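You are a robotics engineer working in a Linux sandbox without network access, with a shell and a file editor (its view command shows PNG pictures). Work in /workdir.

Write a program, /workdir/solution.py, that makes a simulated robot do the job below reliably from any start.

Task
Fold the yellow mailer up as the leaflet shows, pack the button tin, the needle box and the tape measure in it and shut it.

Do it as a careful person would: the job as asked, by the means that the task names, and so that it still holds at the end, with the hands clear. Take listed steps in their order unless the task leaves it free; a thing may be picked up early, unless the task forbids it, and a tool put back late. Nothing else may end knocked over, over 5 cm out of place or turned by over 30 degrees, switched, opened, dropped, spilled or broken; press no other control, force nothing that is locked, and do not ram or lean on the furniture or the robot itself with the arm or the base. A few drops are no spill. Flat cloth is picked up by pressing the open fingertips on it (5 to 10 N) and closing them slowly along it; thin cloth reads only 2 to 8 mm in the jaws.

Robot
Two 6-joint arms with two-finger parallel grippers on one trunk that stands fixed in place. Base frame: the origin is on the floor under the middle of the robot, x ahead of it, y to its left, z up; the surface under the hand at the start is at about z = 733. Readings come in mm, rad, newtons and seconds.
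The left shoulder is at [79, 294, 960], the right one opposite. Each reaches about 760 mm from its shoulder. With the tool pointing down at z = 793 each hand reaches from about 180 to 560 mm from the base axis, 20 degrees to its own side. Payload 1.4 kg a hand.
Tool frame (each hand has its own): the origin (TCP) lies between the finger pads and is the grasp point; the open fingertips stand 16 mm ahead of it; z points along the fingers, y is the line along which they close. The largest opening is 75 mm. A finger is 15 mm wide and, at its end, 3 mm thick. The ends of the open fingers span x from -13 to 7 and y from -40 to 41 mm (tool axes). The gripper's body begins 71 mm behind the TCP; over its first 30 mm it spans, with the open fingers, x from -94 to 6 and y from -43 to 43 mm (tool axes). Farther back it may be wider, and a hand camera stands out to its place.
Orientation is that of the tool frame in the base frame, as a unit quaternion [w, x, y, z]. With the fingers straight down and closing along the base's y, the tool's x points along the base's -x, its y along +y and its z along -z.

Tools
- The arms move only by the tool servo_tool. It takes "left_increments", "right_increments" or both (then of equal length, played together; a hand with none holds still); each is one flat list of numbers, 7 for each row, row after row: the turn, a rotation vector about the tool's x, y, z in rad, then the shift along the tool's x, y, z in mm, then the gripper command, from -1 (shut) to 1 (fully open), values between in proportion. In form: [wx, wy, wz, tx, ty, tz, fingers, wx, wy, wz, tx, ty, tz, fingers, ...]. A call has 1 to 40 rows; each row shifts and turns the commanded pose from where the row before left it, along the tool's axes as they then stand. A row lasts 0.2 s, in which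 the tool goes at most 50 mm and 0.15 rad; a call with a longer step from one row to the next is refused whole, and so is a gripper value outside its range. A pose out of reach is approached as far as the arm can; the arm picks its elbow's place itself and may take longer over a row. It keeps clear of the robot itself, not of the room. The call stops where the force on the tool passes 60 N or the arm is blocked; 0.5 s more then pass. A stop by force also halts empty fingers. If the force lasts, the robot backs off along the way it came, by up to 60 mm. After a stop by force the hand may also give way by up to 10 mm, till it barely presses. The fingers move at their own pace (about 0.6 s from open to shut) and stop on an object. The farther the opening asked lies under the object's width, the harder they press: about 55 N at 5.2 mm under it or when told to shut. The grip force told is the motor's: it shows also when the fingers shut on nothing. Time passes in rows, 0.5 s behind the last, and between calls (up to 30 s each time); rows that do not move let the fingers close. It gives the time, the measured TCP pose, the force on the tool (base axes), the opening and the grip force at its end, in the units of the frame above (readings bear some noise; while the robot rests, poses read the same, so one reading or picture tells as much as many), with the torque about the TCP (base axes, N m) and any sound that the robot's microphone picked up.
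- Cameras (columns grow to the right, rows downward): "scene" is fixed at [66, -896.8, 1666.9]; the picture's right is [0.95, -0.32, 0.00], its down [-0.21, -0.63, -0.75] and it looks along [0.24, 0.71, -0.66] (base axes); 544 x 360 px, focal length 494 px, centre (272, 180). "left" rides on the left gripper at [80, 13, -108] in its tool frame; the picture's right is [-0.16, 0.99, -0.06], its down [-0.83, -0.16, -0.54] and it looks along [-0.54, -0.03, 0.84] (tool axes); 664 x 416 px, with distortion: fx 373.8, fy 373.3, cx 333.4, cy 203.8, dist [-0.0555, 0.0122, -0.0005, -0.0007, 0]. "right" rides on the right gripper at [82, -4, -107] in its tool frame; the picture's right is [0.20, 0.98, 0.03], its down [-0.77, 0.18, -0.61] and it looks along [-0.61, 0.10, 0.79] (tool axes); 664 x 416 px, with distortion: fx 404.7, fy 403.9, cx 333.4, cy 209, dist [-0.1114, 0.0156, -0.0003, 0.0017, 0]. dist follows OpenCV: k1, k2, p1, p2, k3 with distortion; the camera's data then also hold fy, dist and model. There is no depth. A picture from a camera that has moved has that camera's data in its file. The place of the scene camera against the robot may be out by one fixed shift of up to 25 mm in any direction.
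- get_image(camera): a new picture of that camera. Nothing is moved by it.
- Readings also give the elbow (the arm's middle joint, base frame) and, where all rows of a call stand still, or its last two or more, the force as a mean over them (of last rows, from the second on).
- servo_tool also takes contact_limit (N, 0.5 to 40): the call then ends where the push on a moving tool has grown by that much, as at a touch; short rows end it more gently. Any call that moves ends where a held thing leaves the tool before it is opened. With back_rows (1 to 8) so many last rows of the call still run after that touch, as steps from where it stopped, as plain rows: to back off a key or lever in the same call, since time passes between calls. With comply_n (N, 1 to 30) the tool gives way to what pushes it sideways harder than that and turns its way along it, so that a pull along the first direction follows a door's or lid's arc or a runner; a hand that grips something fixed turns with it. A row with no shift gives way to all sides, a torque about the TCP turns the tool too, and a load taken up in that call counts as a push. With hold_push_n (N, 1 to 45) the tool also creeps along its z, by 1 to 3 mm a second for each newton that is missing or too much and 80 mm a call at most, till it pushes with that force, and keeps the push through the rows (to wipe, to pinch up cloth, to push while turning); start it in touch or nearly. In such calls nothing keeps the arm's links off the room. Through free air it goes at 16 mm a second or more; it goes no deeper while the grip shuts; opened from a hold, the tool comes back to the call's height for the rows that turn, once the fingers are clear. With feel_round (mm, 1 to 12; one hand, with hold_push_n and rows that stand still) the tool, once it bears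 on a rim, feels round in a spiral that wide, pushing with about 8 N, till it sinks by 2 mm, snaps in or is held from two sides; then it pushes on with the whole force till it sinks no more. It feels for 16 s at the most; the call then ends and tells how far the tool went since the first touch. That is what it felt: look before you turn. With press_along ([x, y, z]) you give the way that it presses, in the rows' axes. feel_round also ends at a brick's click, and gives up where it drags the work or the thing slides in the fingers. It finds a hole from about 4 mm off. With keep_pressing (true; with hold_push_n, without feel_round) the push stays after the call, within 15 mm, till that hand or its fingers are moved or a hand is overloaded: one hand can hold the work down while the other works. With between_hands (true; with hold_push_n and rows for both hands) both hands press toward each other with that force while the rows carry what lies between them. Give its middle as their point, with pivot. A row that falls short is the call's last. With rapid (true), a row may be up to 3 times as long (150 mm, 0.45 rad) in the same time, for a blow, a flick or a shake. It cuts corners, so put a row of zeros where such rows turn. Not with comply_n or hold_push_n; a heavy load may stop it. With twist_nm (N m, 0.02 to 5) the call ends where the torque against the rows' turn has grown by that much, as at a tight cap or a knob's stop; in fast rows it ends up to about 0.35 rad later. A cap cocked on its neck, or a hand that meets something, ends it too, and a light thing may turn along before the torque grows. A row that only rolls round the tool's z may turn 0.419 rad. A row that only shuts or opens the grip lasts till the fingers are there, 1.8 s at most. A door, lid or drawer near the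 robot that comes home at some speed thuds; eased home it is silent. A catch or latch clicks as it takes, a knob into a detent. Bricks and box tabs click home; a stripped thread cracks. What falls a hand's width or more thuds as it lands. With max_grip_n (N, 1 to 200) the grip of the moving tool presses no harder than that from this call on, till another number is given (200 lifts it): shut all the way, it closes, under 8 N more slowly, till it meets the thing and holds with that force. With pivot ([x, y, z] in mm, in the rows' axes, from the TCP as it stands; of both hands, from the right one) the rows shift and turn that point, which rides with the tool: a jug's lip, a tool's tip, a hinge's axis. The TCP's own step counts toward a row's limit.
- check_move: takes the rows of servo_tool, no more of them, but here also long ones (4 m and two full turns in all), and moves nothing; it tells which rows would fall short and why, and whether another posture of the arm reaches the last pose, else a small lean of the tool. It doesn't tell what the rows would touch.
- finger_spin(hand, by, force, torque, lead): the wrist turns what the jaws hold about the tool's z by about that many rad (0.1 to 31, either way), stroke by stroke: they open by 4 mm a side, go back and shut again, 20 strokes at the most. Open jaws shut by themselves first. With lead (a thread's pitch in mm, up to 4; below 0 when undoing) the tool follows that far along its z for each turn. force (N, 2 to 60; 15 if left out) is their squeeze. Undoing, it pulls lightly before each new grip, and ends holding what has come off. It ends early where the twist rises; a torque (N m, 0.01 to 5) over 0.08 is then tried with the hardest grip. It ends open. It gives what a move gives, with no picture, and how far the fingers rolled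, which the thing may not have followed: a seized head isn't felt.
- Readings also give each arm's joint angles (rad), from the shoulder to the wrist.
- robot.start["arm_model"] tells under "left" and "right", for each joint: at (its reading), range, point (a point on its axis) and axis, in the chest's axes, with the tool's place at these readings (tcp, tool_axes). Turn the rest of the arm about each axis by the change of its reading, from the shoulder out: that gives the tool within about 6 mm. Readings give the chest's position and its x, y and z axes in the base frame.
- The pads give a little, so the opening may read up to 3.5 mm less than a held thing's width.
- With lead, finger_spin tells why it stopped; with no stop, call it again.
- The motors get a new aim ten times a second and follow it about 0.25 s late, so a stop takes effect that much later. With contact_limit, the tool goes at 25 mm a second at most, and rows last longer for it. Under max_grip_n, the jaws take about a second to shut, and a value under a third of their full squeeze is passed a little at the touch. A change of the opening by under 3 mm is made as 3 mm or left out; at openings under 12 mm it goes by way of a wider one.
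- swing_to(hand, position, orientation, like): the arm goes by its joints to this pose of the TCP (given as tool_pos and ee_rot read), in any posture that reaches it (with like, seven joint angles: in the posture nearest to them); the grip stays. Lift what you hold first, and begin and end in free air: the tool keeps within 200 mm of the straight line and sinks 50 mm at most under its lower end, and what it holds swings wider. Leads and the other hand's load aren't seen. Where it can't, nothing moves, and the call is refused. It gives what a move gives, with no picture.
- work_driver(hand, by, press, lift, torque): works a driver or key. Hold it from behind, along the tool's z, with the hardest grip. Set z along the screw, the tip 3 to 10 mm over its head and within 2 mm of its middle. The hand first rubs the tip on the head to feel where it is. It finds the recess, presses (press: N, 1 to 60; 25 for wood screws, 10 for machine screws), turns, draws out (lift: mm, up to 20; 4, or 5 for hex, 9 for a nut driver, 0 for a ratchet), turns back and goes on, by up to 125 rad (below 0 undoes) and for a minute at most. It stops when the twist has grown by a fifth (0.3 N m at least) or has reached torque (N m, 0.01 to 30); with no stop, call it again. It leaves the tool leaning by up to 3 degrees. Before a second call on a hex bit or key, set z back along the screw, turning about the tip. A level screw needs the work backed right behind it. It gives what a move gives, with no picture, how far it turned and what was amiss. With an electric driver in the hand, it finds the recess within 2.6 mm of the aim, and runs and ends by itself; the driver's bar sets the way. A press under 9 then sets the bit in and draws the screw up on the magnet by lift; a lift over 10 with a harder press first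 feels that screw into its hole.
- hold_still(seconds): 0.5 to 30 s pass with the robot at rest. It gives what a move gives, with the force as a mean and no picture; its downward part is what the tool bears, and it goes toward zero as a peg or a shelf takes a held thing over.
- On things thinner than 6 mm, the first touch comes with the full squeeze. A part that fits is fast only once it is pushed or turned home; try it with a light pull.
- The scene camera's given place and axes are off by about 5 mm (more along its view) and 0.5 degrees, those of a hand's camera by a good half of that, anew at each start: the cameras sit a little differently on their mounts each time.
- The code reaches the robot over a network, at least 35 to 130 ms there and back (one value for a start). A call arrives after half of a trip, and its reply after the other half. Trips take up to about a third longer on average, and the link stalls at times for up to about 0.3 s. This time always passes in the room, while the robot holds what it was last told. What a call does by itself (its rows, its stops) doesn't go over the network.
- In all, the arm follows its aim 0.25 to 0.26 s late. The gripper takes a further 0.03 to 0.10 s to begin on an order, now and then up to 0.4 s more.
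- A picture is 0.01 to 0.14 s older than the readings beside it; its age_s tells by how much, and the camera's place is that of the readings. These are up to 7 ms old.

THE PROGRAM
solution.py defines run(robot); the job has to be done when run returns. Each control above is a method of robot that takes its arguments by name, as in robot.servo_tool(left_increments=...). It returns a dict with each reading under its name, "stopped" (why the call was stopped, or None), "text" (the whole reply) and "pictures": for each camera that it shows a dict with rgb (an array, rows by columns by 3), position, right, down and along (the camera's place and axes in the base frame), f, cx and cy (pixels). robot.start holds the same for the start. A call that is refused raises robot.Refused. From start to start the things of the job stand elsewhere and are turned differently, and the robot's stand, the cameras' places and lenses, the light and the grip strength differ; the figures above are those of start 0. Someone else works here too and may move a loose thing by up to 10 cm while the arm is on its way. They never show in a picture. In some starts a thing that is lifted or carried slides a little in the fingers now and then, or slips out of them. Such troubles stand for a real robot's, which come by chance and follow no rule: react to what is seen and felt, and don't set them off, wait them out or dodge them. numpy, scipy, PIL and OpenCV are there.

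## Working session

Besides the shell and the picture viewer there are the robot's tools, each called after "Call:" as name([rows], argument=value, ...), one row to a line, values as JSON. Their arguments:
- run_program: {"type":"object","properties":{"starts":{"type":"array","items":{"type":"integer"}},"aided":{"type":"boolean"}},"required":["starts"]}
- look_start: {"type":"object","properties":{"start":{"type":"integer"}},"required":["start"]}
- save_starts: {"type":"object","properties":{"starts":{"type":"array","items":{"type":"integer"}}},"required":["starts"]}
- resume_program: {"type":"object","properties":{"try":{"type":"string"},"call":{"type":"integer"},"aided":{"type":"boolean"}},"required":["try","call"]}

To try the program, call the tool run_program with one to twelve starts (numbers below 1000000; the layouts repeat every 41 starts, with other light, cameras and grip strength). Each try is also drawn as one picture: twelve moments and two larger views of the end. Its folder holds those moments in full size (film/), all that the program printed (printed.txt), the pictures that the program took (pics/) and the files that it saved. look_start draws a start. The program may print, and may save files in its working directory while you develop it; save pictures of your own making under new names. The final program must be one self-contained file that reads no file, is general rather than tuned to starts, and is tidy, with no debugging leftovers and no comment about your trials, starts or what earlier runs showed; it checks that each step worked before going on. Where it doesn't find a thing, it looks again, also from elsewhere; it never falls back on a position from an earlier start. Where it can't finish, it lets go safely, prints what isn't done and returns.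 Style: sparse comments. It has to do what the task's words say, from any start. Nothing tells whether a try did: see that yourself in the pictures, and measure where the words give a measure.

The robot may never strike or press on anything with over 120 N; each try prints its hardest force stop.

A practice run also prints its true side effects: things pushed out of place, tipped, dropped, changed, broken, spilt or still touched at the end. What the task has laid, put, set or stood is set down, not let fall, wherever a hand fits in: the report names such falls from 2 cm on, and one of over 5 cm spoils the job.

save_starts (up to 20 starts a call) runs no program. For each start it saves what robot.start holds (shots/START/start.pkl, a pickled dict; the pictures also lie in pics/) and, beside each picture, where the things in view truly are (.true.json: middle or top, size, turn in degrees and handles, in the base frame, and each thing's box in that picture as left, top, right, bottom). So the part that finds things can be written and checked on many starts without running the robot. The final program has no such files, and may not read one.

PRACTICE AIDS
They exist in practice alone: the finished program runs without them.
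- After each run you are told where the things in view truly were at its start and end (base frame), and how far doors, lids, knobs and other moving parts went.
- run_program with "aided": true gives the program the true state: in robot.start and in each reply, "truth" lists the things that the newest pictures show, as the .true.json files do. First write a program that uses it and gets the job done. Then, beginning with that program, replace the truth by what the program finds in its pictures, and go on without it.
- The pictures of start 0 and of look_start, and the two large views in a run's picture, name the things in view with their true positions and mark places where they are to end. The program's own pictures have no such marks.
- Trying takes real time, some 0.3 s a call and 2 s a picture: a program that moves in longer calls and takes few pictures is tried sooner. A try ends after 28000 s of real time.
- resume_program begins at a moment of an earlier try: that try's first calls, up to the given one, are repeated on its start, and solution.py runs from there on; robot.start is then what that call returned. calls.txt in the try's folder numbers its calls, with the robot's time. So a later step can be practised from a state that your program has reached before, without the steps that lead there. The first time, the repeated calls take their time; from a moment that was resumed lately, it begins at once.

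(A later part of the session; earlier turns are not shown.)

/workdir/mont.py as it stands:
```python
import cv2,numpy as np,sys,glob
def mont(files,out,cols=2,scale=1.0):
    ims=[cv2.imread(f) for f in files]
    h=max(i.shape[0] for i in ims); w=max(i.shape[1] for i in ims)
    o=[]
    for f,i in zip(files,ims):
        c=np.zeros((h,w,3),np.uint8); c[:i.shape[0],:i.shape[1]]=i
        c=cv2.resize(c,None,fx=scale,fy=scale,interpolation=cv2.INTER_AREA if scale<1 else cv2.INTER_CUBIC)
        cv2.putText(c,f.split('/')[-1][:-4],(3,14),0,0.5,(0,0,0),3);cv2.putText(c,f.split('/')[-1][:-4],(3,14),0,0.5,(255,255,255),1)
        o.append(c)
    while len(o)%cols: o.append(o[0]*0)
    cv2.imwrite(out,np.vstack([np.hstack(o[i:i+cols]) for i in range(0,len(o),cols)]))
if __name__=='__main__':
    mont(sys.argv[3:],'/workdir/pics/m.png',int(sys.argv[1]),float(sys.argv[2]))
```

View /workdir/pics/m.png

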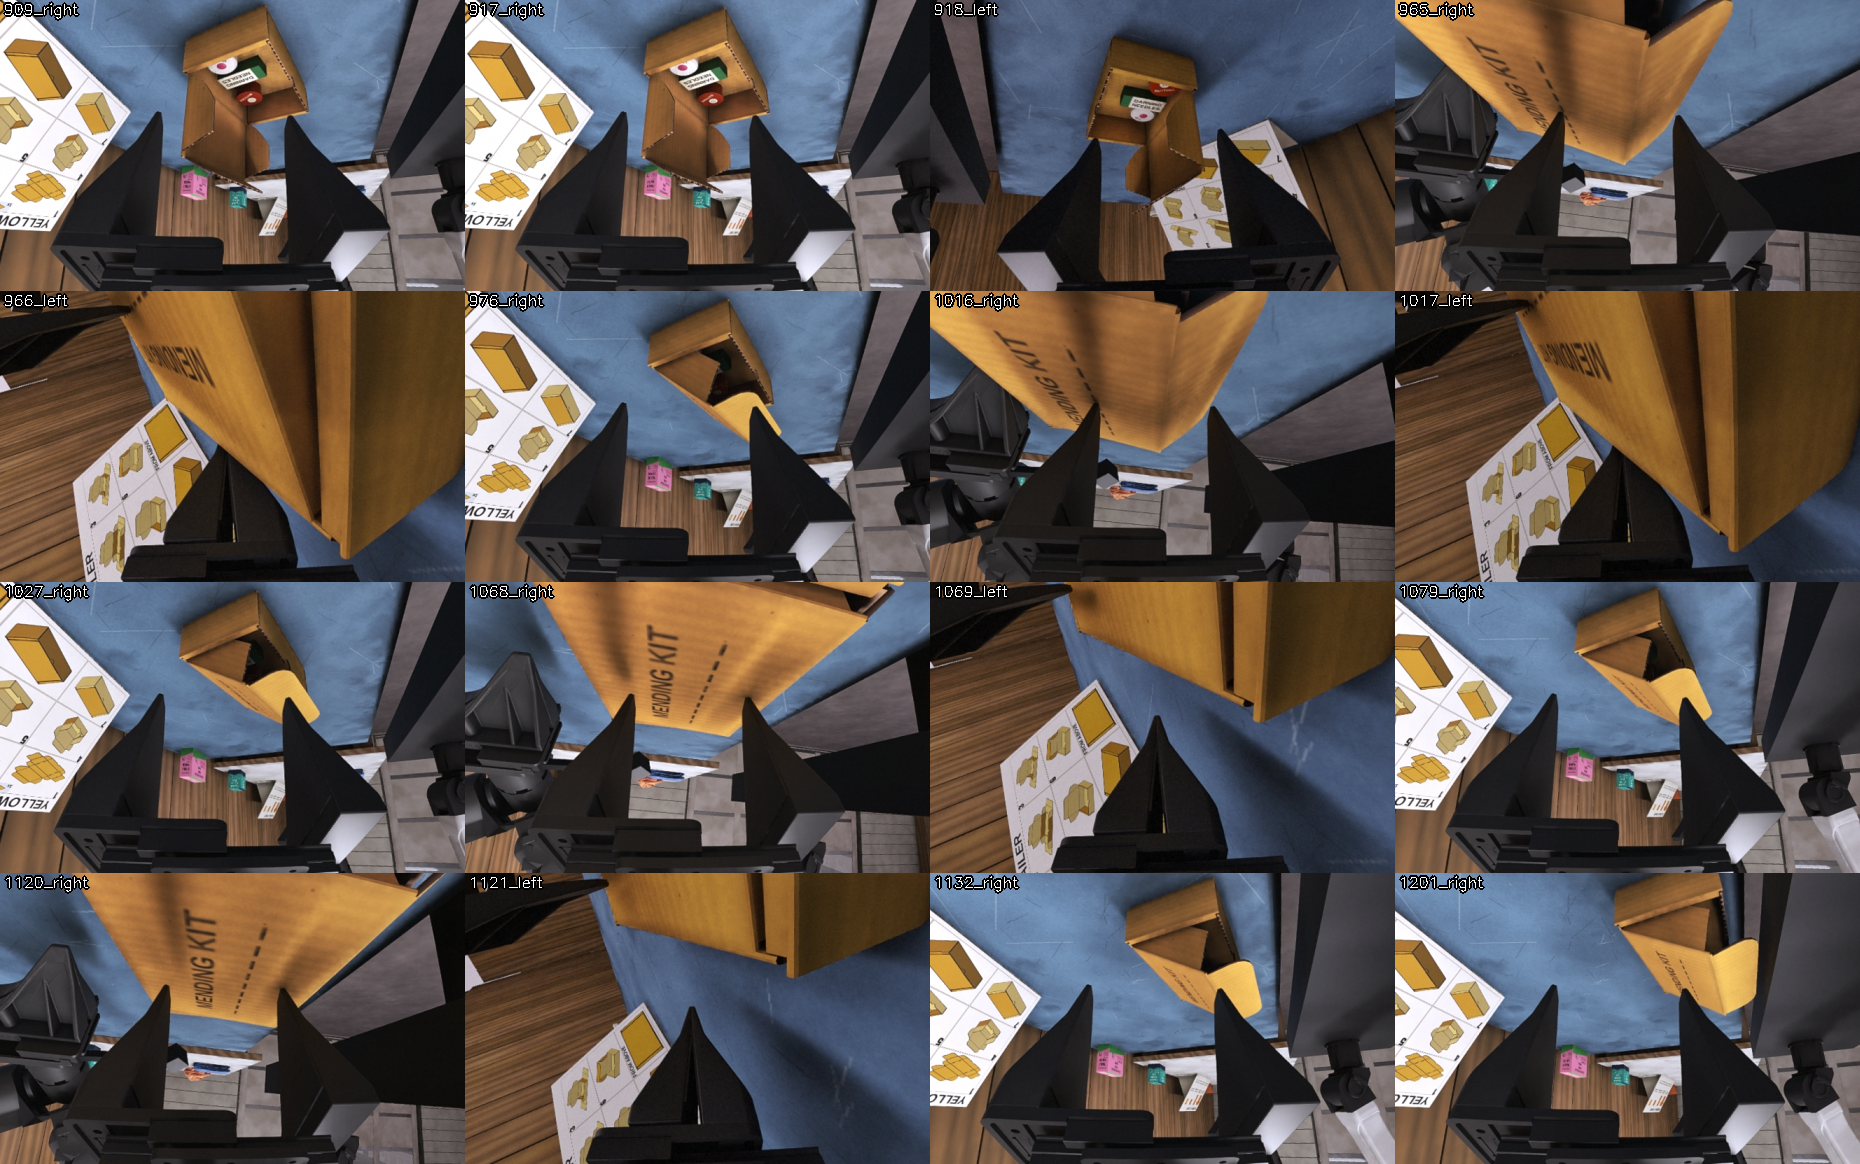

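```bash
cd /workdir; cat runs/162_start115/printed.txt; ls runs/162_start115/pics/*.png | sed 's/.*\///' | sort -n | tail -60 | tr '\n' ' '; cat src/dev2.py
```

```text
trouble: the right hand fell short
trouble: the right hand fell short
trouble: the right hand fell short
not done: shutting the lid
872_right.png 873_left.png 897_right.png 898_left.png 901_right.png 902_left.png 906_right.png 907_left.png 910_right.png 911_left.png 957_right.png 958_left.png 964_right.png 965_left.png 969_right.png 970_left.png 1008_right.png 1009_left.png 1015_right.png 1016_left.png 1019_right.png 1020_left.png 1061_right.png 1062_left.png 1068_right.png 1069_left.png 1072_right.png 1073_left.png 1114_right.png 1115_left.png 1123_right.png 1124_left.png 1127_right.png 1128_left.png 1184_right.png 1185_left.png 1188_right.png 1189_left.png 1226_right.png 1227_left.png 1233_right.png 1234_left.png 1238_right.png 1239_left.png 1277_right.png 1278_left.png 1284_right.png 1285_left.png 1288_right.png 1289_left.png 1329_right.png 1330_left.png 1336_right.png 1337_left.png 1340_right.png 1341_left.png 1394_right.png 1395_left.png 1398_right.png 1399_left.png 

import pickle,os,sys,io,traceback,time
np.set_printoptions(precision=1,suppress=True,linewidth=200)
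NAME={k:'yellow mailer '+{'front':'front wall','back':'back wall','tuck':'tuck flap'}.get(k,k.replace('outer','outer wall').replace('inner','inner wall').replace('top','wall top').replace('wing','lid wing')) for k in CREASES}
SHORT=lambda k:''.join({'left':'L','right':'R','front':'f','back':'b','ear':'E','outer':'o','inner':'i','top':'t','wing':'W'}.get(w,w) for w in k.split())
I=lambda v:'('+','.join('%d'%round(x) for x in v)+')'
JOB=[]
LOG=open('log.txt','w',1)
def log(*a): print(*a,file=LOG)
class Spy:
    def __init__(s,robot): s.r=robot;s.n=0;s.left=LIMIT;s.start=robot.start;s.Refused=robot.Refused;s.T={};s.told={};s.off=None;s.t=0
    def __getattr__(s,k):
        def f(**kw):
            s.left-=1;assert s.left!=0,'LIMIT'
            s.n+=1;r=getattr(s.r,k)(**kw);s.t=r.get('t',s.t)
            if k=='servo_tool' and ('calls' in TRACE or 'grips' in TRACE and (34 in JOB[0].rig.carried.values() and len(kw.get('left_increments',kw.get('right_increments')))>7 or sys._getframe(3).f_code.co_name=='grip_lightly' and max(r['left_grasp_force'],r['right_grasp_force'])>.29)):
                for h in HANDS:
                    if h+'_increments' in kw:
                        w=np.reshape(kw[h+'_increments'],(-1,7));log('     c',s.n,'%.1f'%s.t,h[0],len(w),'g%.2f'%w[-1,6],kw.get('max_grip_n',''),'open',r[h+'_opening'],'gf',r[h+'_grasp_force'],I(r[h+'_tool_pos']),'F',I(r[h+'_force']))
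            if k=='get_image' and 'heard' in r['text']: log('  ! heard in picture',s.n,r['text'].count('click'))
            if k=='get_image': s.T.update({t['name']:dict(t,n=s.n) for t in r.get('truth') or []})
            else:
                notes=[l for l in r['text'].split('\n') if l and 'stops so far' not in l and not l.startswith(('left_','right_','left joints','right joints','chest','t:','truth'))]
                if notes: log('  !',s.n,str(notes)[:250])
            return r
        return f
def dump(o,f):
    class P(pickle.Pickler):
        def persistent_id(s,x): return 'robot' if isinstance(x,Spy) else x.__name__ if isinstance(x,type) and globals().get(x.__name__) is x else None
    with open(f,'wb') as h: P(h).dump(o)
def undump(f,spy):
    class U(pickle.Unpickler):
        def persistent_load(s,x): return spy if x=='robot' else globals()[x]
    return U(open(f,'rb')).load()
def tell(j,tag,est=()):
    spy=j.rig.robot;T=spy.T;m=T.get('yellow mailer');o=[]
    for k in CREASES:
        a=T.get(NAME[k],{}).get('now')
        if k in est: o.append('%s=%s~%.0f'%(SHORT(k),'' if a is None or T[NAME[k]].get('n',0)<spy.n-2 else '%.0f'%a,j.box[k]));spy.told[k]=a or 0
        elif a is not None and abs(a-spy.told.get(k,0))>1.9: o.append('%s=%.0f'%(SHORT(k),a));spy.told[k]=a
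    for h in HANDS:
        P=[T.get(NAME[h+k],{}) for k in ROLL]
        if all(p.get('n',0)>=spy.n-3 for p in P[1:]) and P[1]['now']+P[2]['now']>150 and tag[0]==' ':
            a=np.radians(np.cumsum([P[0]['now'] if P[0].get('n',0)>=spy.n-3 else 90,P[1]['now'],P[2]['now']]));o.append('%s[%.1f %.1f %.1f]tab%.1f'%(h[0],np.degrees(a[0]),P[1]['now'],P[2]['now'],98.3+np.cos(a)@(55,6.8,56)))
    b=vec(*(j.box[k] for k in PLACE));tag[0]==' ' or o.append('box'+I(b))
    if m:
        e=b-(*m['centre'][:2],m['yaw']);e[2]=wrap(e[2])
        if tag in('survey','study'): spy.off=e
        tag[0]==' ' and o.append('T'+I([*m['centre'],m['yaw']]));o.append('err'+I(e-(0 if spy.off is None else spy.off))+(' tilt%d'%m['tilt'] if m['tilt'] else ''))
    for s,h in HAND.items():
        e=(j.at(s).p-j.aim(s).p)@rz(j.box['yaw'])
        if np.linalg.norm(e)>7 or j.aim(s).push.any(): o.append('%s e%s P%s g%.0f'%(h[0],I(e),I(j.aim(s).push@rz(j.box['yaw'])),j.at(s).gap)+(' F'+I(j.rig.last[h+'_force']@rz(j.box['yaw'])) if j.aim(s).push[2]<-22 else ''))
    log('%4d %4ds %s:'%(spy.n,spy.t,tag),*o)
def peek(j,tag,*cams):
    if j.rig.robot.T:
        for c in cams or('scene',): j.rig.robot.get_image(camera=c)
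        tell(j,tag)
look0,go0,sighted0,bear0=Bench.look,Bench.go,Setup.sighted,Rig.bear
def look(j,sides,ranges={},earlier=[],**k):
    tag=sys._getframe(1).f_code.co_name;before=dict(j.box);views0=j.views;got=list(earlier)
    j.views=lambda *s:got.extend(views0(*s)) or got[-len(s):]
    try: fit=look0(j,sides,ranges,earlier,**k);tag+=' %d %.2f'%(fit.met,fit.share);return fit
    except Trouble: tag+=' FAILED';raise
    finally:
        del j.views;tell(j,tag,ranges)
        dump(dict(before=before,after=dict(j.box),ranges=ranges,T=j.rig.robot.T,off=j.rig.robot.off,tints=j.sight.tints,views=[dict(n=v.n,hand=v.hand,p=v.p,R=v.R,f=v.f,c=v.c,dist=v.dist,free=np.packbits(v.free>0)) for v in got]),'look%04d.pkl'%j.rig.robot.n)
def go(j,*a,_f=None,**k):
    f=_f
    if '+'+f.f_code.co_name in TRACE:
        ways={s:[w] if isinstance(w,Pose) else list(w) for s,w in a[0].items()}
        for i in range(max(map(len,ways.values()))):
            go0(j,{s:w[min(i,len(w)-1)] for s,w in ways.items()},*a[1:],**k);peek(j,'  %s+%d.%d'%(f.f_code.co_name,f.f_lineno-f.f_code.co_firstlineno,i),*CAMS)
        return
    go0(j,*a,**k)
    if f.f_code.co_name in TRACE: peek(j,'  %s+%d'%(f.f_code.co_name,f.f_lineno-f.f_code.co_firstlineno),*CAMS)
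grip0=Bench.grip
def grip(j,*a,**k):
    r=grip0(j,*a,**k)
    if '+'+sys._getframe(1).f_code.co_name in TRACE: peek(j,'  grip %.1f %.1fN'%(r,j.rig.last[HAND[a[0]]+'_grasp_force']),*CAMS)
    return r
Bench.grip=grip
def sighted(j,thing,*a):
    r=sighted0(j,thing,*a);t=j.rig.robot.T.get(thing.name);log('%4d  '%j.rig.robot.n,thing.name,I(thing.p),'seen',r and I([*r.p,r.yaw]),t and 'true'+I([*(t['centre']+j.rig.robot.off*(1,1,0)),t['yaw'],t['tilt']]))
    v=a[0][0];im=v.rgb[:,:,::-1].copy();U=lambda X:np.round(v.project(np.array(X))[0]).astype('i4');o=(r or thing).outline();P=j.rig.at(v.hand)
    for z in(0,thing.height): cv2.polylines(im,[U(o+z*UP)],True,(0,255,0) if r else (0,0,255))
    for y in(-.5,.5): cv2.polylines(im,[U([P.p+P.R@(x,y*P.gap,z) for x,z in((6,-30),(6,0),(-6,0),(-31,-30))])],False,(0,255,255))
    cv2.imwrite('s%04d.png'%j.rig.robot.n,im);return r
def bear(g,*a,**k):
    r=bear0(g,*a,**k);log('      bear %.1f'%r);return r
Bench.look,Bench.go,Setup.sighted,Rig.bear=look,go,sighted,bear
view0=Sight.view
def view(t,h):
    v=view0(t,h);v.n=t.rig.robot.n;return v
Sight.view=view
play0=Rig.go
def rgo(g,ways,*a,**k):
    play0(g,ways,*a,**k)
    if '+'+sys._getframe(1).f_code.co_name in TRACE: peek(JOB[0],'    '+sys._getframe(1).f_code.co_name,*CAMS)
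    if sys._getframe(1).f_code.co_name in TRACE:
        x=''
        if g.robot.T and sys._getframe(1).f_code.co_name=='follow':
            g.nf=getattr(g,'nf',0)+1
            if g.nf%2: return
            h=list(ways)[0];g.robot.get_image(camera='scene');b=JOB[0].box;A=[g.robot.T[NAME[k]]['now'] for k in('lid','tuck')];p,R=spot('tuck',vec(0,228.7,0),*A);m=g.robot.T['yellow mailer']
            x='L%.0f T%.0f r'%tuple(A)+I((((g.at(h).p-g.at(h).R[:,1]*np.sign(g.at(h).R[0,1])*g.at(h).gap/2-origin(b))@rz(b['yaw'])-p)@R)[1:])+I([*m['centre'][:2],m['yaw'],m['tilt']])
        log('   ',g.robot.n,*['e'+I((g.at(h).p-g.aim[h].p)@rz(-90))+'P'+I(g.aim[h].push@rz(-90)) for h in ways],x)
Rig.go=rgo
print0=print
def print(*a,**k): print0(*a,**k) if 'file' in k else print0('  >>',*a,file=LOG)
def run(robot):
    spy=Spy(robot);start=os.getcwd().split('start')[-1].split('_')[0];done=0;t0=time.time()
    key=lambda r:np.r_[r['left_tool_pos'],r['right_tool_pos'],r['t']]
    if robot.start['t']>0:
        f=min(('/workdir/ck2/'+k for k in os.listdir('/workdir/ck2') if k.split('_')[0]==start),key=lambda k:abs(np.array(k[:-4].split('_')[1:],float)-key(robot.start)).sum())
        if 'last' in TRACE: f=max(('/workdir/ck2/'+k for k in os.listdir('/workdir/ck2') if k.split('_')[0]==start and float(k[:-4].split('_')[-1])<robot.start['t']),key=os.path.getmtime)
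        j,done,d=undump(f,spy)
        if 'last' in TRACE:
            g=j.rig;g.last=robot.start;g.sent={h:g.read(h) for h in HANDS}
            for h in HANDS: g.adopt(h,g.last[h+'_opening']);g.resync(h)
            for c in('scene','left','right'): spy.get_image(camera=c)
            for k,t in j.things.items():
                if k in spy.T: t.p[:2]=(spy.T[k]['centre']+d['off'])[:2];t.yaw=spy.T[k]['yaw']
        spy.__dict__.update(d);j.rig.__dict__.setdefault('adrift',set());j.rig.__dict__.setdefault('chest',166);j.posts=BESIDE_LID if done>15 else OVER_TRAY;log('resumed',f,key(robot.start))
    else: j=Job(spy)
    JOB.append(j)
    try:
        for i,(_,step,*args) in enumerate(j.steps()):
            if i<done: continue
            name=step.__name__;assert j.perform(step,*args)
            spy.T and spy.get_image(camera='scene');j.rig.wait(.5);tell(j,name);log('CK',i,name,*args,'call',spy.n);os.makedirs('/workdir/ck2',exist_ok=True)
            dump((j,i+1,{k:spy.__dict__[k] for k in('n','T','told','off')}),'/workdir/ck2/%s_%s.pkl'%(start,'_'.join('%.1f'%x for x in key(j.rig.last))))
            if i==STOP or done-i-1==STOP: break
    except (Exception,SystemExit) as e: log('LIMIT' if str(e)=='LIMIT' else 'FAILED' if isinstance(e,AssertionError) else traceback.format_exc()[-700:]);peek(j,'end','left','right','scene')
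    for h in 2*HANDS if 'sync' in TRACE else (): j.rig.resync(h)
    log('real %ds'%(time.time()-t0))
sync0=Rig.resync
def resync(g,h):
    a=g.sent[h];sync0(g,h);log('      resync',h,I(g.sent[h][0]-a[0]),I(np.degrees(turn_of(a[1].T@g.sent[h][1]))))
Rig.resync=resync
perform0=Job.perform
def perform(j,step,*a):
    def loud(*a):
        try: step(*a)
        except Trouble: raise
        except Exception as e:
            if str(e)=='LIMIT': raise SystemExit('LIMIT')
            log(traceback.format_exc()[-500:]);raise
    return perform0(j,loud,*a)
Job.perform=perform
push0=Setup.push
def push(j,paths):
    for s,p in paths.items(): log('      push',HAND[s],I(p[0].p),I(p[1].p),I(p[-1].p),len(p),'z',I(100*p[0].R[:,2]),I(100*p[-1].R[:,2]))
    push0(j,paths)
Setup.push=push
go1=Bench.go
def go2(j,*a,**k):
    if sys._getframe(1).f_code.co_name not in('push','touch_down') or 'push' not in TRACE: return go(j,*a,_f=sys._getframe(1),**k)
    go0(j,*a,**k);log('       ',j.rig.robot.n,*[HAND[s][0]+I(j.at(s).p)+I(j.at(s).p-j.aim(s).p)+'F'+I(j.rig.last[HAND[s]+'_force']) for s in a[0]])
    if len(a)>1 and a[1]==60: peek(j,'  push',*CAMS)
Bench.go=go2
```

```bash
cd /workdir; python3 - <<'E'
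from mont import mont
d='runs/162_start115/pics/'
mont([d+f+'.png' for f in '910_right 911_left 957_right 958_left 969_right 1008_right 1009_left 1019_right 1061_right 1062_left 1072_right 1114_right 1115_left 1127_right 1188_right 1226_right'.split()],'pics/m.png',4,0.7)
E
grep -n get_image runs/162_start115/calls.txt | awk -F'[: ]' '{printf "%s ", $2}' | tr ' ' '\n' | tail -62 | tr '\n' ' '
```

```text
806 807 810 811 835 836 839 840 843 844 847 848 894 895 901 902 905 906 944 945 951 952 955 956 996 997 1003 1004 1007 1008 1048 1049 1057 1058 1061 1062 1117 1118 1121 1122 1159 1160 1166 1167 1170 1171 1209 1210 1216 1217 1220 1221 1260 1261 1267 1268 1271 1272 1325 1326 1329 1330 
```

View /workdir/pics/m.png

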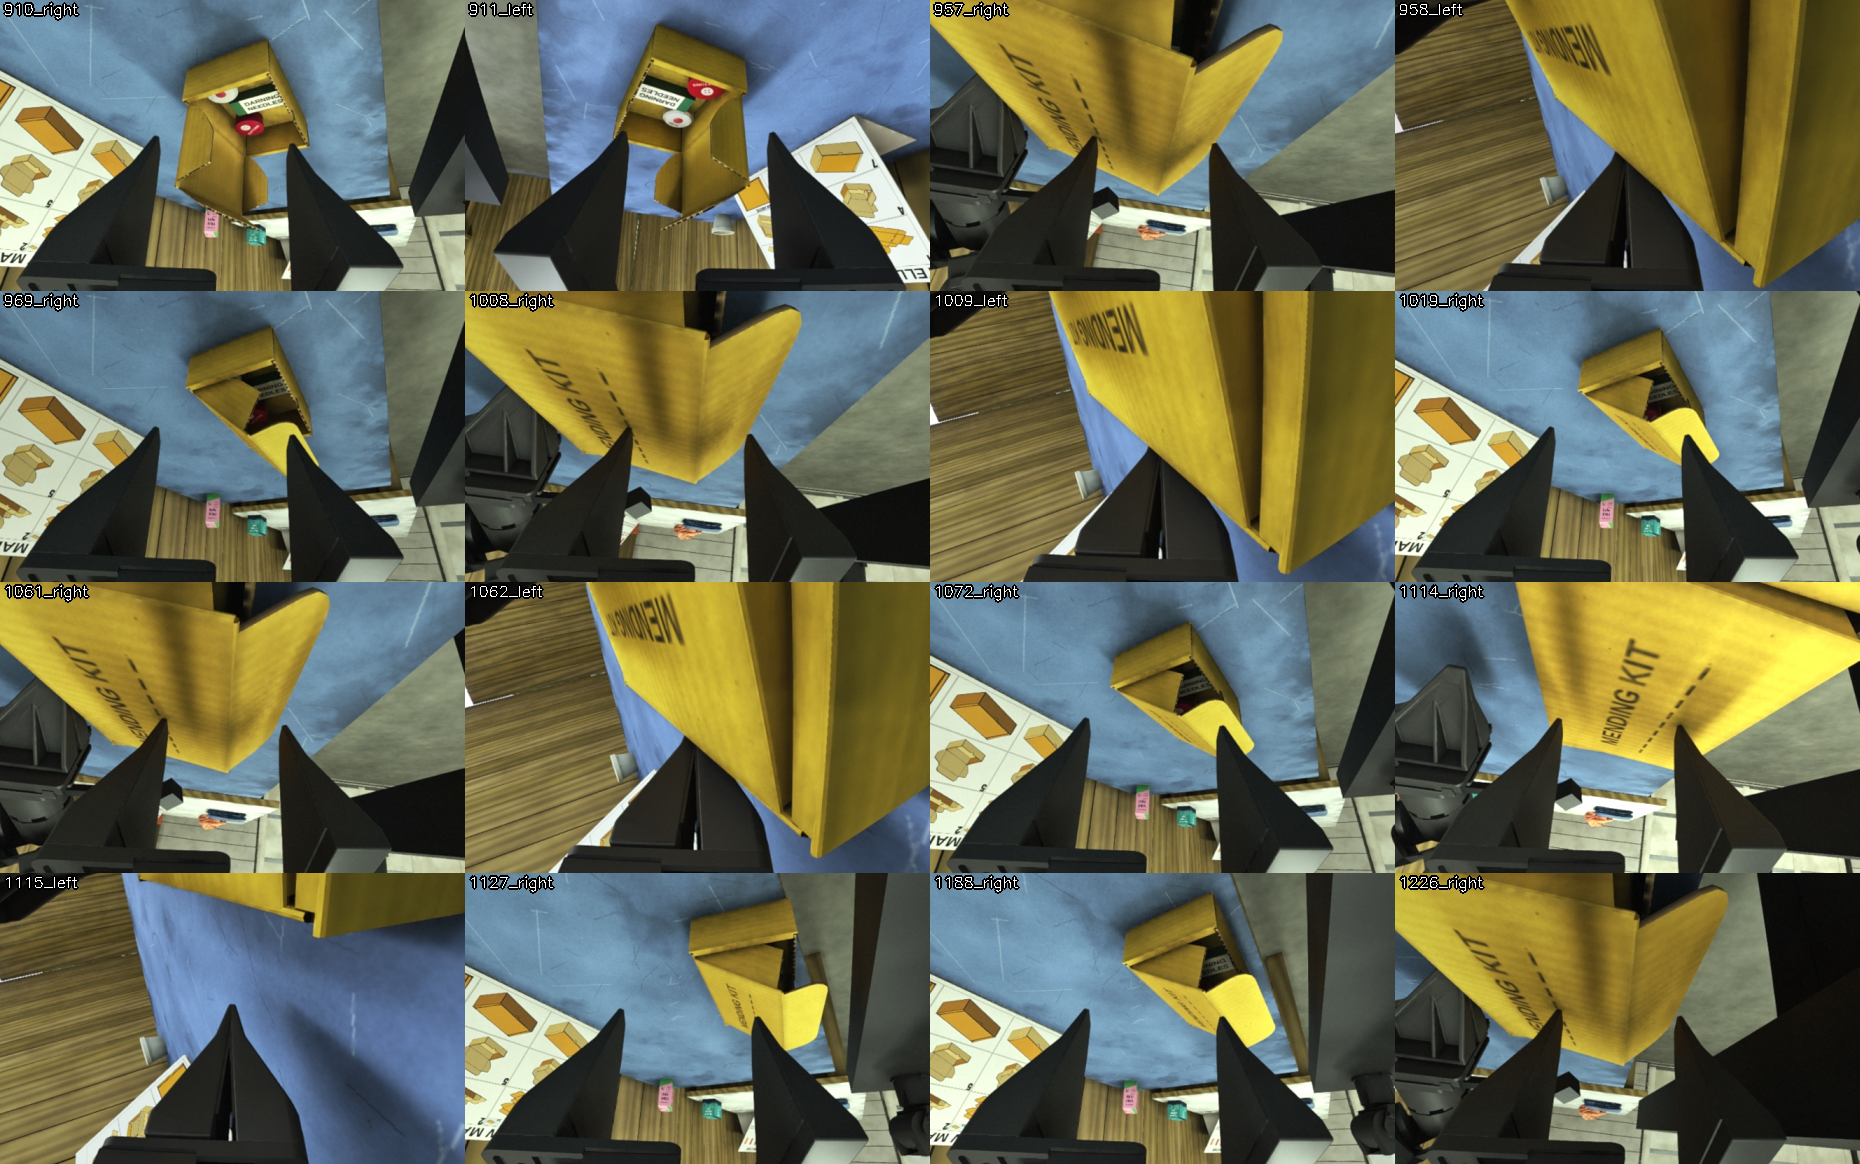

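```bash
cd /workdir; for s in 111 103 112 116; do echo == $s; cat runs/162_start$s/printed.txt; wc -l runs/162_start$s/calls.txt; grep -v -E '^[0-9]+ [0-9.]+ s [a-z_]+$' runs/162_start$s/calls.txt | cut -c1-200 | head; ls runs/162_start$s/pics/*.png | sed 's/.*\///' | sort -n | tail -16 | tr '\n' ' '; echo; done; cat src/setup.py src/pack.py
```

```text
== 111
trouble: the right hand fell short
trouble: the right hand fell short
trouble: the right hand fell short
not done: front wall, right front ear, left front ear, right side wall, left side wall, packing the button tin, packing the needle box, packing the tape measure, right lid wing, left lid wing, tuck flap, shutting the lid
399 runs/162_start111/calls.txt
250_left.png 266_left.png 279_left.png 293_left.png 298_right.png 299_left.png 316_right.png 317_left.png 336_right.png 337_left.png 340_right.png 341_left.png 375_right.png 376_left.png 412_right.png 413_left.png 
== 103
trouble: the needle box is out of reach
trouble: the needle box is out of reach
trouble: the needle box is out of reach
trouble: the needle box is out of reach
not done: packing the needle box, packing the tape measure, right lid wing, left lid wing, tuck flap, shutting the lid
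868 runs/162_start103/calls.txt
835_right.png 836_left.png 840_left.png 844_left.png 866_right.png 867_left.png 870_right.png 873_right.png 874_left.png 879_left.png 893_right.png 894_left.png 900_left.png 914_right.png 915_left.png 920_left.png 
== 112
trouble: the right hand cannot reach [ 188. -489.  801.]
trouble: the right hand cannot reach [ 215. -481.  804.]
trouble: the right hand cannot reach [ 215. -481.  804.]
not done: packing the button tin, packing the needle box, packing the tape measure, right lid wing, left lid wing, tuck flap, shutting the lid
614 runs/162_start112/calls.txt
540_right.png 541_left.png 553_right.png 554_left.png 559_left.png 570_left.png 598_left.png 600_left.png 612_left.png 620_right.png 621_left.png 625_right.png 641_right.png 642_left.png 656_right.png 657_left.png 
== 116
trouble: a move was cut short: stopped in row 2 (left hand): the force on the tool passed its limit at 60 N (the readings are from after the stop); the commanded pose is now the measured one
the mailer is folded, packed and shut
934 runs/162_start116/calls.txt
908_right.png 909_left.png 912_right.png 913_left.png 916_right.png 917_left.png 920_right.png 921_left.png 969_right.png 970_left.png 983_right.png 984_left.png 987_right.png 988_left.png 991_right.png 992_left.png 


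MIDDLE, CENTROID = vec(0, 62, 0), vec(0, 55, 0)
# Inside corners of the blank's outline: where a fingertip is set down, and where it is then aimed.
NOTCHES = {'front': ((170, -76, 0), (149, -60, 0)), 'back': ((170, 76, 0), (149, 60, 0)),
           'wing': ((132, 127, 0), (99, 116, 0)), 'tuck': ((104, 240, 0), (84, 222, 0))}
THUMB = (0, -130, 0), (0, -108, 0)
PAIRS = [('back', 'front'), ('front', 'back'), ('tuck', 'front'), ('front', 'tuck'), ('wing', 'front'), ('front', 'wing'),
         ('wing', 'wing')]


def middle_of(box):
    return origin(box) + rz(box['yaw']) @ MIDDLE


def placed_at(box, middle, yaw):
    x, y, _ = middle - rz(yaw) @ MIDDLE
    return {**box, 'x': x, 'y': y, 'yaw': yaw}


def partway(a, b, t):
    return placed_at(a, (1 - t) * middle_of(a) + t * middle_of(b), a['yaw'] + t * wrap(b['yaw'] - a['yaw']))


def pushed(box, notch, way):
    """Where the flat blank gets to while a fingertip that pushes it this way goes 20 mm."""
    spin = np.cross(notch - CENTROID, way) / 120 ** 2
    step = 20 / np.linalg.norm(way + np.cross(spin, notch - CENTROID))
    return placed_at(box, middle_of(box) + step * rz(box['yaw']) @ way, box['yaw'] + np.degrees(step * spin[2]))


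def swept(a, b):
    return np.concatenate([carry(frames(partway(a, b, t)), OWNER[::2], EDGE[::2]) for t in np.linspace(0, 1, 30)])


def hover(pose):
    """Where a hand's camera sees well what it would take at this pose."""
    return pose.moved(70 * UP + np.clip(65 - 190 * pose.R[2, 0], 0, 65) * unit(pose.R[:, 0] * (1, 1, 0)))


def stretched(pose):
    return pose.R[2, 2] > -0.73


def by_edge(pose):
    """A hand that leans sideways or stretches far out has a thing only by its edge, and can only slide it."""
    return abs(pose.R[2, 1]) > 0.1 or stretched(pose)


class Setup(Bench):
    """Finds everything, clears the work place and slides the mailer about."""

    def survey(self):
        for _ in range(3):
            views = self.tour(OVERVIEW + STUDY[::2])
            score, blank = find_blank(views[:2 * len(OVERVIEW)], self.box)
            blank = score > 0.5 and self.sight.study(views, blank)
            if blank:
                self.box = blank
                found = find_things([self.sight.placed(view) for view in views], blank['z'])
                self.things = {name: thing for name, (score, thing) in found.items() if score > 0.45}
                self.table = Table(views, blank, self.things.values())
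                if len(self.things) == len(THINGS):
                    return
        raise Trouble('not found: ' + (', '.join(set(THINGS) - set(self.things)) if self.table else 'the mailer'))

    def study(self):
        for _ in range(2):
            blank = self.sight.study(self.tour(STUDY[::-1]), self.box)
            if blank:
                self.box = blank
                return
            self.find_mailer()
        print('the close pictures of the blank disagree; going by the first survey')

    def berth(self, x):
        """The mailer squared up before the robot, as far ahead up to x as there is room for it."""
        for x in np.arange(x, 300, -5.0):
            goal = {**self.box, 'x': x, 'y': 0.0, 'yaw': -90.0}
            edges = carry(frames(goal), OWNER, EDGE)
            if self.table.room(edges[edges[:, 2] < goal['z'] + 80]) > 24:
                break
        return goal

    def route(self, goal):
        """Places by which the mailer gets to a goal without touching anything fixed."""
        for x in np.arange(goal['x'] + 62, 330, -5.0):
            if self.table.room(vec(x, 0, 0)) > 265:
                break
        stops = [self.box, *(placed_at(goal, vec(x, 0, 0), box['yaw']) for box in (self.box, goal)), goal]
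        return stops[next((k for k in (3, 2) if self.passable(stops[k])), 1):]

    def passable(self, goal):
        return self.table.room(swept(self.box, goal)) >= min(18, self.table.room(swept(self.box, self.box)) - 4)

    def track(self, s, points, swings=(0, 60, -70)):
        """Poses that slide the shut fingertips along the table through these points, as far as the arm can."""
        path = []
        for p, step in zip(points, np.diff(points, axis=0, prepend=points[:1])):
            way, home = step / max(np.linalg.norm(step), 1e-3), homeward(s, p)
            leans = [(home + 180, tilt) for tilt in range(0, 57, 7)] + [(180, 15), (180, 30)]
            poses = (Pose(p + tilt / 10 * UP, stance(home + s * swings[0], toward, tilt), 0, 2.2 * (way - UP))
                     for toward, tilt in leans)
            pose = next((pose for pose in poses if self.rig.reaches(HAND[s], pose, pose.moved(40 * UP))), None)
            # Friction wedges a fingertip against the table where it is pushed ahead of its arm.
            if not pose or self.table.depth(p) < 8 or UP @ self.rig.give(HAND[s], pose) @ (UP - 1.45 * way) < 0:
                return max(path, self.track(s, points, swings[1:]) if swings[1:] else [], key=len)
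            path.append(pose)
        return path

    def touch_down(self, poses):
        """Lowers the fingertips at these poses till they sink no further."""
        for _ in range(5):
            heights = {s: self.at(s).p[2] - pose.p[2] for s, pose in poses.items()}
            self.go({s: pose.moved(min(heights[s] - 3, 0) * UP, push=-3 * UP) for s, pose in poses.items()}, 30, rest=1)
            if all(self.at(s).p[2] - pose.p[2] > heights[s] - 1.5 for s, pose in poses.items()):
                return

    def push(self, paths):
        self.go({s: [*self.rig.detour(HAND[s], path[0].moved(40 * UP)), path[0].moved(9 * UP)]
                 for s, path in paths.items()})
        self.touch_down({s: path[0] for s, path in paths.items()})
        paths = {s: [pose.moved((self.at(s).p - path[0].p) * UP, push=pose.push) for pose in path]
                 for s, path in paths.items()}
        self.go(paths, 60, rest=1)
        self.go({s: path[-1].moved(push=0.3 * path[-1].push) for s, path in paths.items()}, rest=1)
        self.go({s: [self.at(s).moved(gap=0), self.at(s).moved(40 * UP, 0)] for s in paths})

    def steer(self, goal):
        """Takes the flat blank toward a goal between two fingertips in opposite notches, as far as they can."""
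        stages, best = [self.box] + [partway(self.box, goal, t) for t in np.linspace(0, 1, 13)], [(), ()]
        for pair in PAIRS:
            for k in (1, -1):
                points = {s: np.array([origin(box) + rz(box['yaw']) @ (vec(k * s, 1, 1) * NOTCHES[notch][i > 0])
                                       for i, box in enumerate(stages)]) for s, notch in zip(HAND, pair)}
                dx, dy, _ = (points[-1] - points[1]).T
                free = dy + 0.4 * np.maximum(abs(dx) - 270, 0) > 185
                # A fingertip that twists far in the narrow notch by a wing jams there.
                for s in (s for s, notch in zip(HAND, pair) if notch == 'wing'):
                    twist = homeward(s, points[s].T) - [box['yaw'] for box in stages]
                    free &= abs(wrap(twist - twist[1])) < 36
                count = np.cumprod(free).sum()
                if count > len(best):
                    best = max(best, list(zip(*(self.track(s, points[s][:count]) for s in HAND))), key=len)
        if len(best) > 3:
            self.push(dict(zip(HAND, zip(*best))))
            self.box = stages[len(best) - 1]
        return len(best) > 3

    def shove(self):
        """Brings the flat blank nearer to the work place with one fingertip in a notch."""
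        def astray(box):
            return np.linalg.norm(middle_of(box) - (WORK + 30, 0, box['z'])) + 2 * abs(wrap(box['yaw'] + 90))

        options = []
        for entry, notch in (np.array(ends) * (k, 1, 1) for ends in (*NOTCHES.values(), THUMB) for k in (1, -1)):
            for way in (unit(CENTROID - notch), *(rz(a) @ unit(notch - entry) for a in (-38, 38))):
                stages = [self.box]
                while len(stages) < 6 and astray(pushed(stages[-1], notch, way)) < astray(stages[-1]) - 4:
                    stages.append(pushed(stages[-1], notch, way))
                points = [origin(box) + rz(box['yaw']) @ p for box, p in zip(stages[:1] + stages, [entry] + 6 * [notch])]
                for s in HAND if len(stages) > 1 else ():
                    path = self.track(s, points) if s * points[0][1] < 150 else []
                    goal = stages[max(len(path) - 2, 0)]
                    if len(path) > 2 and self.passable(goal) and self.table.depth(middle_of(goal)) > 100:
                        options.append((astray(goal) + s * points[0][1] / 20, s, path, goal))
        if not options:
            raise Trouble('the mailer is out of reach')
        _, s, path, goal = min(options, key=lambda option: option[0])
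        self.withdraw(-s)
        self.push({s: path})
        self.box = goal

    def square_up(self):
        for n in range(12):
            goal = self.berth(WORK - 8)
            stops = self.route(goal)
            self.clear(np.concatenate([swept(a, b) for a, b in zip([self.box] + stops, stops)]))
            if n == 8:
                self.study()
            self.find_mailer()
            if np.linalg.norm(origin(goal) - origin(self.box)) < 9 + n and abs(wrap(self.box['yaw'] + 90)) < 3 + n / 2:
                self.box['yaw'] = wrap(self.box['yaw'] + 90) - 90
                return
            if not self.steer(self.route(goal)[0]):
                self.shove()
        raise Trouble('the mailer will not slide into place')

    def in_the_way(self, p, sweep):
        return (abs(p[1]) < 365 - 0.8 * max(0, p[0] - 520)
                or np.linalg.norm(sweep[:, :2] - p[:2], axis=1).min() < 65)

    def clear(self, sweep):
        for _ in range(8):
            names = [name for name, thing in self.things.items() if self.in_the_way(thing.p, sweep)]
            if not names:
                return
            self.put_aside(max(names, key=lambda name: abs(self.things[name].p[1])), sweep)
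        raise Trouble('the work place cannot be cleared')

    def grasp_at(self, thing, bearing, tilt, lean=0):
        gap = min(75, 2 * thing.half[1] + 26)
        deeper = np.interp(tilt, (25, 40, 45, 48), (0, 4, 0, 22 - 1.17 * thing.half[0]))
        R = rz(bearing) @ rx(lean) @ stance(0, 180, tilt)
        return Pose(thing.p + rz(bearing) @ vec(-deeper, 0, 6 + gap / 2 * abs(R[2, 1])), R, gap)

    def grasps(self, thing, tilts, leans=(0,)):
        """The ways to take a thing, best first: side, tilt and pose."""
        others = np.concatenate([np.r_[t.outline(), [t.p]] for t in self.things.values() if t.name != thing.name])
        options = []
        for s in HAND:
            home = homeward(s, thing.p)
            for bearing in home + np.arange(-105, 106, 15) if thing.round else (thing.yaw, thing.yaw + 180):
                for rank, tilt in enumerate(tilts):
                    for lean in leans:
                        pose = self.grasp_at(thing, bearing, tilt, lean)
                        near = abs((others - thing.p) @ rz(bearing))[:, :2] - (24, pose.gap / 2 + 12)
                        cost = (abs(wrap(bearing - home)) / 90 + rank + abs(lean) / 2 + s * thing.p[1] / 30
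                                + max(0, 8 - near.max(1).min()))
                        options.append((cost, s, tilt, pose))
        for _, s, tilt, pose in sorted(options, key=lambda option: option[0]):
            if self.rig.reaches(HAND[s], pose, hover(pose)) and all(map(self.spares_mailer, (pose, hover(pose)))):
                yield s, tilt, pose

    def sighted(self, thing, views, z=None):
        masks = [~tones(view, self.box['z']).bare & (view.card == 0) for view in views]
        if z is None:
            near = (np.linalg.norm((GRID - thing.p)[..., :2], axis=2) < 130) & (self.table.distance > 10)
            score, seen = find_things(views, self.box['z'], near)[thing.name]
            guess = seen if score > 0.45 else thing
        else:
            guess = Thing(thing.name, vec(*thing.p[:2], z), thing.yaw)
        seen, share = fit_thing(views, masks, guess)
        return seen if share > 0.85 else None

    def seek(self, name):
        for stops in (OVERVIEW, OVERVIEW[::-1]):
            score, self.things[name] = find_things(self.tour(stops), self.box['z'], self.table.distance > 10)[name]
            if score > 0.45:
                return self.park(*HAND)
        raise Trouble('the %s is not to be found' % name)

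    def inspect(self, s, thing, pose):
        """Brings a hand over the pose at which it would take a thing; gives the thing as it is seen from there."""
        self.withdraw(-s)
        self.lift(s)
        if abs(pose.p[0] - self.aim(s).p[0]) > 220:
            self.withdraw(s)
        self.go({s: self.rig.detour(HAND[s], hover(pose))}, 180)
        return self.sighted(thing, self.views(s))

    def pick(self, name, plan):
        """Takes a thing in the way that plan chooses for it as it is last seen; gives that choice."""
        for n in range(7):
            if n == 4:
                self.seek(name)
            thing = self.things[name]
            choice = plan(thing)
            if not choice:
                return None
            s, pose = choice[:2]
            seen = self.inspect(s, thing, pose)
            if not seen:
                self.seek(name)
                continue
            self.things[name], twist = seen, 0 if seen.round else wrap(2 * (seen.yaw - thing.yaw)) / 2
            if np.linalg.norm(seen.p - thing.p) > 10 or abs(twist) > 8:
                continue
            pose = Pose(pose.p + seen.p - thing.p, rz(twist) @ pose.R, pose.gap)
            self.go({s: [pose.moved(36 * UP), pose.moved(6 * UP)]}, 70)
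            self.go({s: pose.moved(-4 * UP, push=-5 * UP)}, 30, rest=2)
            # The touch tells the table's height here, and with it a close picture places the thing exactly.
            rise = self.at(s).lowest() - seen.p[2]
            close = rise < 13 and self.sighted(seen, self.views(s), seen.p[2] + rise)
            if close and stretched(pose):
                # From so low a picture tells only the bearing, so the hand goes as far out as it can.
                ahead = unit(pose.R[:, 2] * (1, 1, 0))
                close.p += (10 - (close.p - seen.p) @ ahead) * ahead
                for _ in range(15):
                    close.p -= ahead * (self.rig.joints(HAND[s], pose.moved(close.p - seen.p))[1] < 0.03)
            if close and np.linalg.norm((close.p - seen.p)[:2]) < 18:
                self.go({s: pose.moved(close.p - seen.p)}, 40, rest=1)
                self.rig.settle(HAND[s], within=1.5)
                width = 2 * seen.half[1]
                if 0.8 < (self.grip(s, force=7.5) if seen.round else self.grip_lightly(s, width)) / width < 1.17:
                    return choice
            self.loosen(s, pose.gap)
            self.lift(s)
        raise Trouble('the %s cannot be picked up' % name)

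    def level_way(self, s, goal):
        return [pose.moved((goal.p - pose.p) * UP, self.aim(s).gap) for pose in self.rig.detour(HAND[s], goal)]

    def deliver(self, s, name, way, landing):
        """Carries a thing low over the table, then along a way, and sets it down; tells whether it stayed held."""
        self.rig.carried, gap = {HAND[s]: 2 * self.things[name].half[1]}, self.aim(s).gap
        try:
            self.go({s: self.aim(s).moved(36 * UP)}, 70)
            for leg in (self.level_way(s, way[0]), [pose.moved(gap=gap) for pose in way[1:]]):
                if not self.rig.holds():
                    raise Trouble('it has slipped out')
                self.go({s: leg}, 100)
            self.rig.settle(HAND[s], within=1.5)
            self.go({s: [pose.moved(gap=gap, push=-2 * UP) for pose in landing]}, 30, rest=1)
            return True
        except Trouble as why:
            print('%s: %s' % (name, why))
            self.rig.wait(1)
            if self.rig.holds():
                self.go({s: self.aim(s).moved((landing[0].p - self.aim(s).p) * UP)}, 40, rest=1)
                self.loosen(s, self.at(s).gap + 10)
            return False
        finally:
            self.rig.carried, self.things[name].p = {}, vec(*self.at(s).p[:2], self.box['z'])

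    def fetch(self, s, thing):
        """Draws a thing that lies crosswise at arm's length nearer, with the fingertips behind its nearer end."""
        home, along = homeward(s, thing.p), rz(thing.yaw)[:, 0]
        inward = rz(home)[:, 0]
        end = thing.p + np.sign(along @ inward) * (thing.half[0] - thing.half[1]) * along
        for beyond, swing, tilt in ((38, 0, 42), (38, 70, 44), (38, -70, 44), (32, 70, 47), (32, -70, 47)):
            R = stance(home + s * swing, home + 180, tilt)
            path = [Pose(end + (d - beyond) * inward + 14 * UP, R, 0, inward - 1.2 * UP) for d in range(0, 81, 6)]
            if self.rig.reaches(HAND[s], path[0], path[0].moved(40 * UP), path[-1]) and self.spares_mailer(path[-1]):
                self.push({s: path})
                thing.p = thing.p + 30 * inward
                return
        raise Trouble('the %s is out of reach' % thing.name)

    def put_aside(self, name, sweep):
        """Sets a thing down beside the work place, turned so that it is easy to take again."""
        spots = [vec(x, y * s, self.box['z']) for x in range(260, 560, 20) for y in range(385, 560, 20) for s in HAND]
        spots = [p for p in spots if self.table.depth(p) > 70 and self.table.room(p) > 90
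                 and np.linalg.norm(sweep[:, :2] - p[:2], axis=1).min() > 80
                 and all(np.linalg.norm(t.p - p) > (30 if t.name == name else 100) for t in self.things.values())]

        def plan(thing):
            # A long thing is stowed with the hand tilted, which needs room before the shoulder.
            spots.sort(key=lambda p: (p[0] < 400 and not thing.round, np.linalg.norm(p - thing.p) + 2 * abs(p[0] - 400)))
            for s, tilt, pose in self.grasps(thing, (20, 30, 10, 40, 0, -10, -20, -28, 45, 46.5, 48), (0, 12, -12)):
                ends = [(p, tilt) for p in spots]
                if by_edge(pose):
                    slides = [(110, 35)] if tilt > 45 else [(20, 20), (20, 30), (20, 40), (60, 40), (-30, -10), (-30, -20)]
                    ends = [(thing.p + rz(homeward(s, thing.p)) @ vec(d, 0, 0), tilt) for d, tilt in slides]
                for p, tilt in ends:
                    down = self.grasp_at(Thing(name, p), homeward(s, p), tilt)
                    if self.rig.reaches(HAND[s], down):
                        return s, pose, down, Thing(name, p, homeward(s, p))

        choice = self.pick(name, plan)
        if not choice:
            thing = self.things[name]
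            s = 1 if thing.p[1] < 0 else -1
            near, far = (self.grasp_at(thing, homeward(s, thing.p), tilt) for tilt in (40, 52))
            pose = near if self.rig.reaches(HAND[s], hover(near)) else far
            thing = self.things[name] = self.inspect(s, thing, pose) or thing
            return plan(thing) or self.fetch(s, thing)
        s, pose, down, self.things[name] = choice
        if by_edge(pose):
            self.go({s: self.level_way(s, down.moved(3 * UP))}, 50, rest=1)
        else:
            self.deliver(s, name, [down.moved(36 * UP), down.moved(8 * UP)], [down])
        self.loosen(s, pose.gap)
        self.go({s: [self.aim(s).moved(36 * UP), hover(self.aim(s))]})
        seen = self.sighted(self.things[name], self.views(s))
        if seen:
            self.things[name] = seen
        else:
            self.seek(name)


# Where each thing is set down in the tray, and how far it is then slid toward the middle.
LAYOUT = {'button tin': (50, 19, 0), 'needle box': (-8, 2, 0), 'tape measure': (-57, 19, 10)}


class Pack(Sides):
    end = 1

    def stowing(self, thing):
        """How to take a thing so that the hand fits into the tray with it."""
        if self.inside(thing):
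            return None
        x, y, slide = LAYOUT[thing.name]
        for s, tilt, pose in self.grasps(thing, (20, 30, 10) if thing.round else (30, 38, 20)):
            if thing.name == next(iter(LAYOUT)):
                self.end = s
            # The hand leans away from the upright lid, which would catch the wrist.
            axes, z = (rx(18) @ stance(0, 180, 20), 17) if thing.round else (stance(-90, 90, max(tilt, 30)), 9)
            k = s * self.end
            way = [self.pose(s, p, axes) for p in ((230, -15, 48), (165, -15, 48), (140, -12, 90), (k * x, y - 18, 90),
                                                   (k * x, y - 7, 45), (k * x, y, z), (k * (x + slide), y, z))]
            if self.rig.reaches(HAND[s], *way):
                return s, pose, way

    def inside(self, thing):
        return (abs((thing.p - origin(self.box)) @ rz(self.box['yaw']))[:2] < (85, 55)).all()

    def in_tray(self, name, views):
        """Colours are dull in the tray's shade, so this looks for the thing's shape in what is not card."""
        masks = [(view.card == 0) & (view.smooth.max(2) > 30) for view in views]
        seen, share = fit_thing(views, masks, Thing(name, self.things[name].p + 3 * UP, self.box['yaw'] + 90))
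        return share > 0.7 and self.inside(seen)

    def pack(self, name):
        for _ in range(5):
            views = self.centre_tray().views
            if np.linalg.norm(self.things[name].p - origin(self.box)) < 200:
                self.go({1: self.pose(1, (45, -18, 100), (0, 180, 5), 75)})
                if self.in_tray(name, views + self.views(1)):
                    return
                self.park(1)
            choice = self.pick(name, self.stowing)
            if choice:
                s, _, way = choice
                if self.deliver(s, name, way[:-2], way[-2:]):
                    self.loosen(s, self.at(s).gap + 7)
                    self.go({s: [pose.moved(gap=self.aim(s).gap) for pose in way[4:2:-1]]}, 70)
            elif not self.inside(self.things[name]):
                self.put_aside(name, swept(self.box, self.box))
        raise Trouble('the %s is not in the mailer' % name)
```

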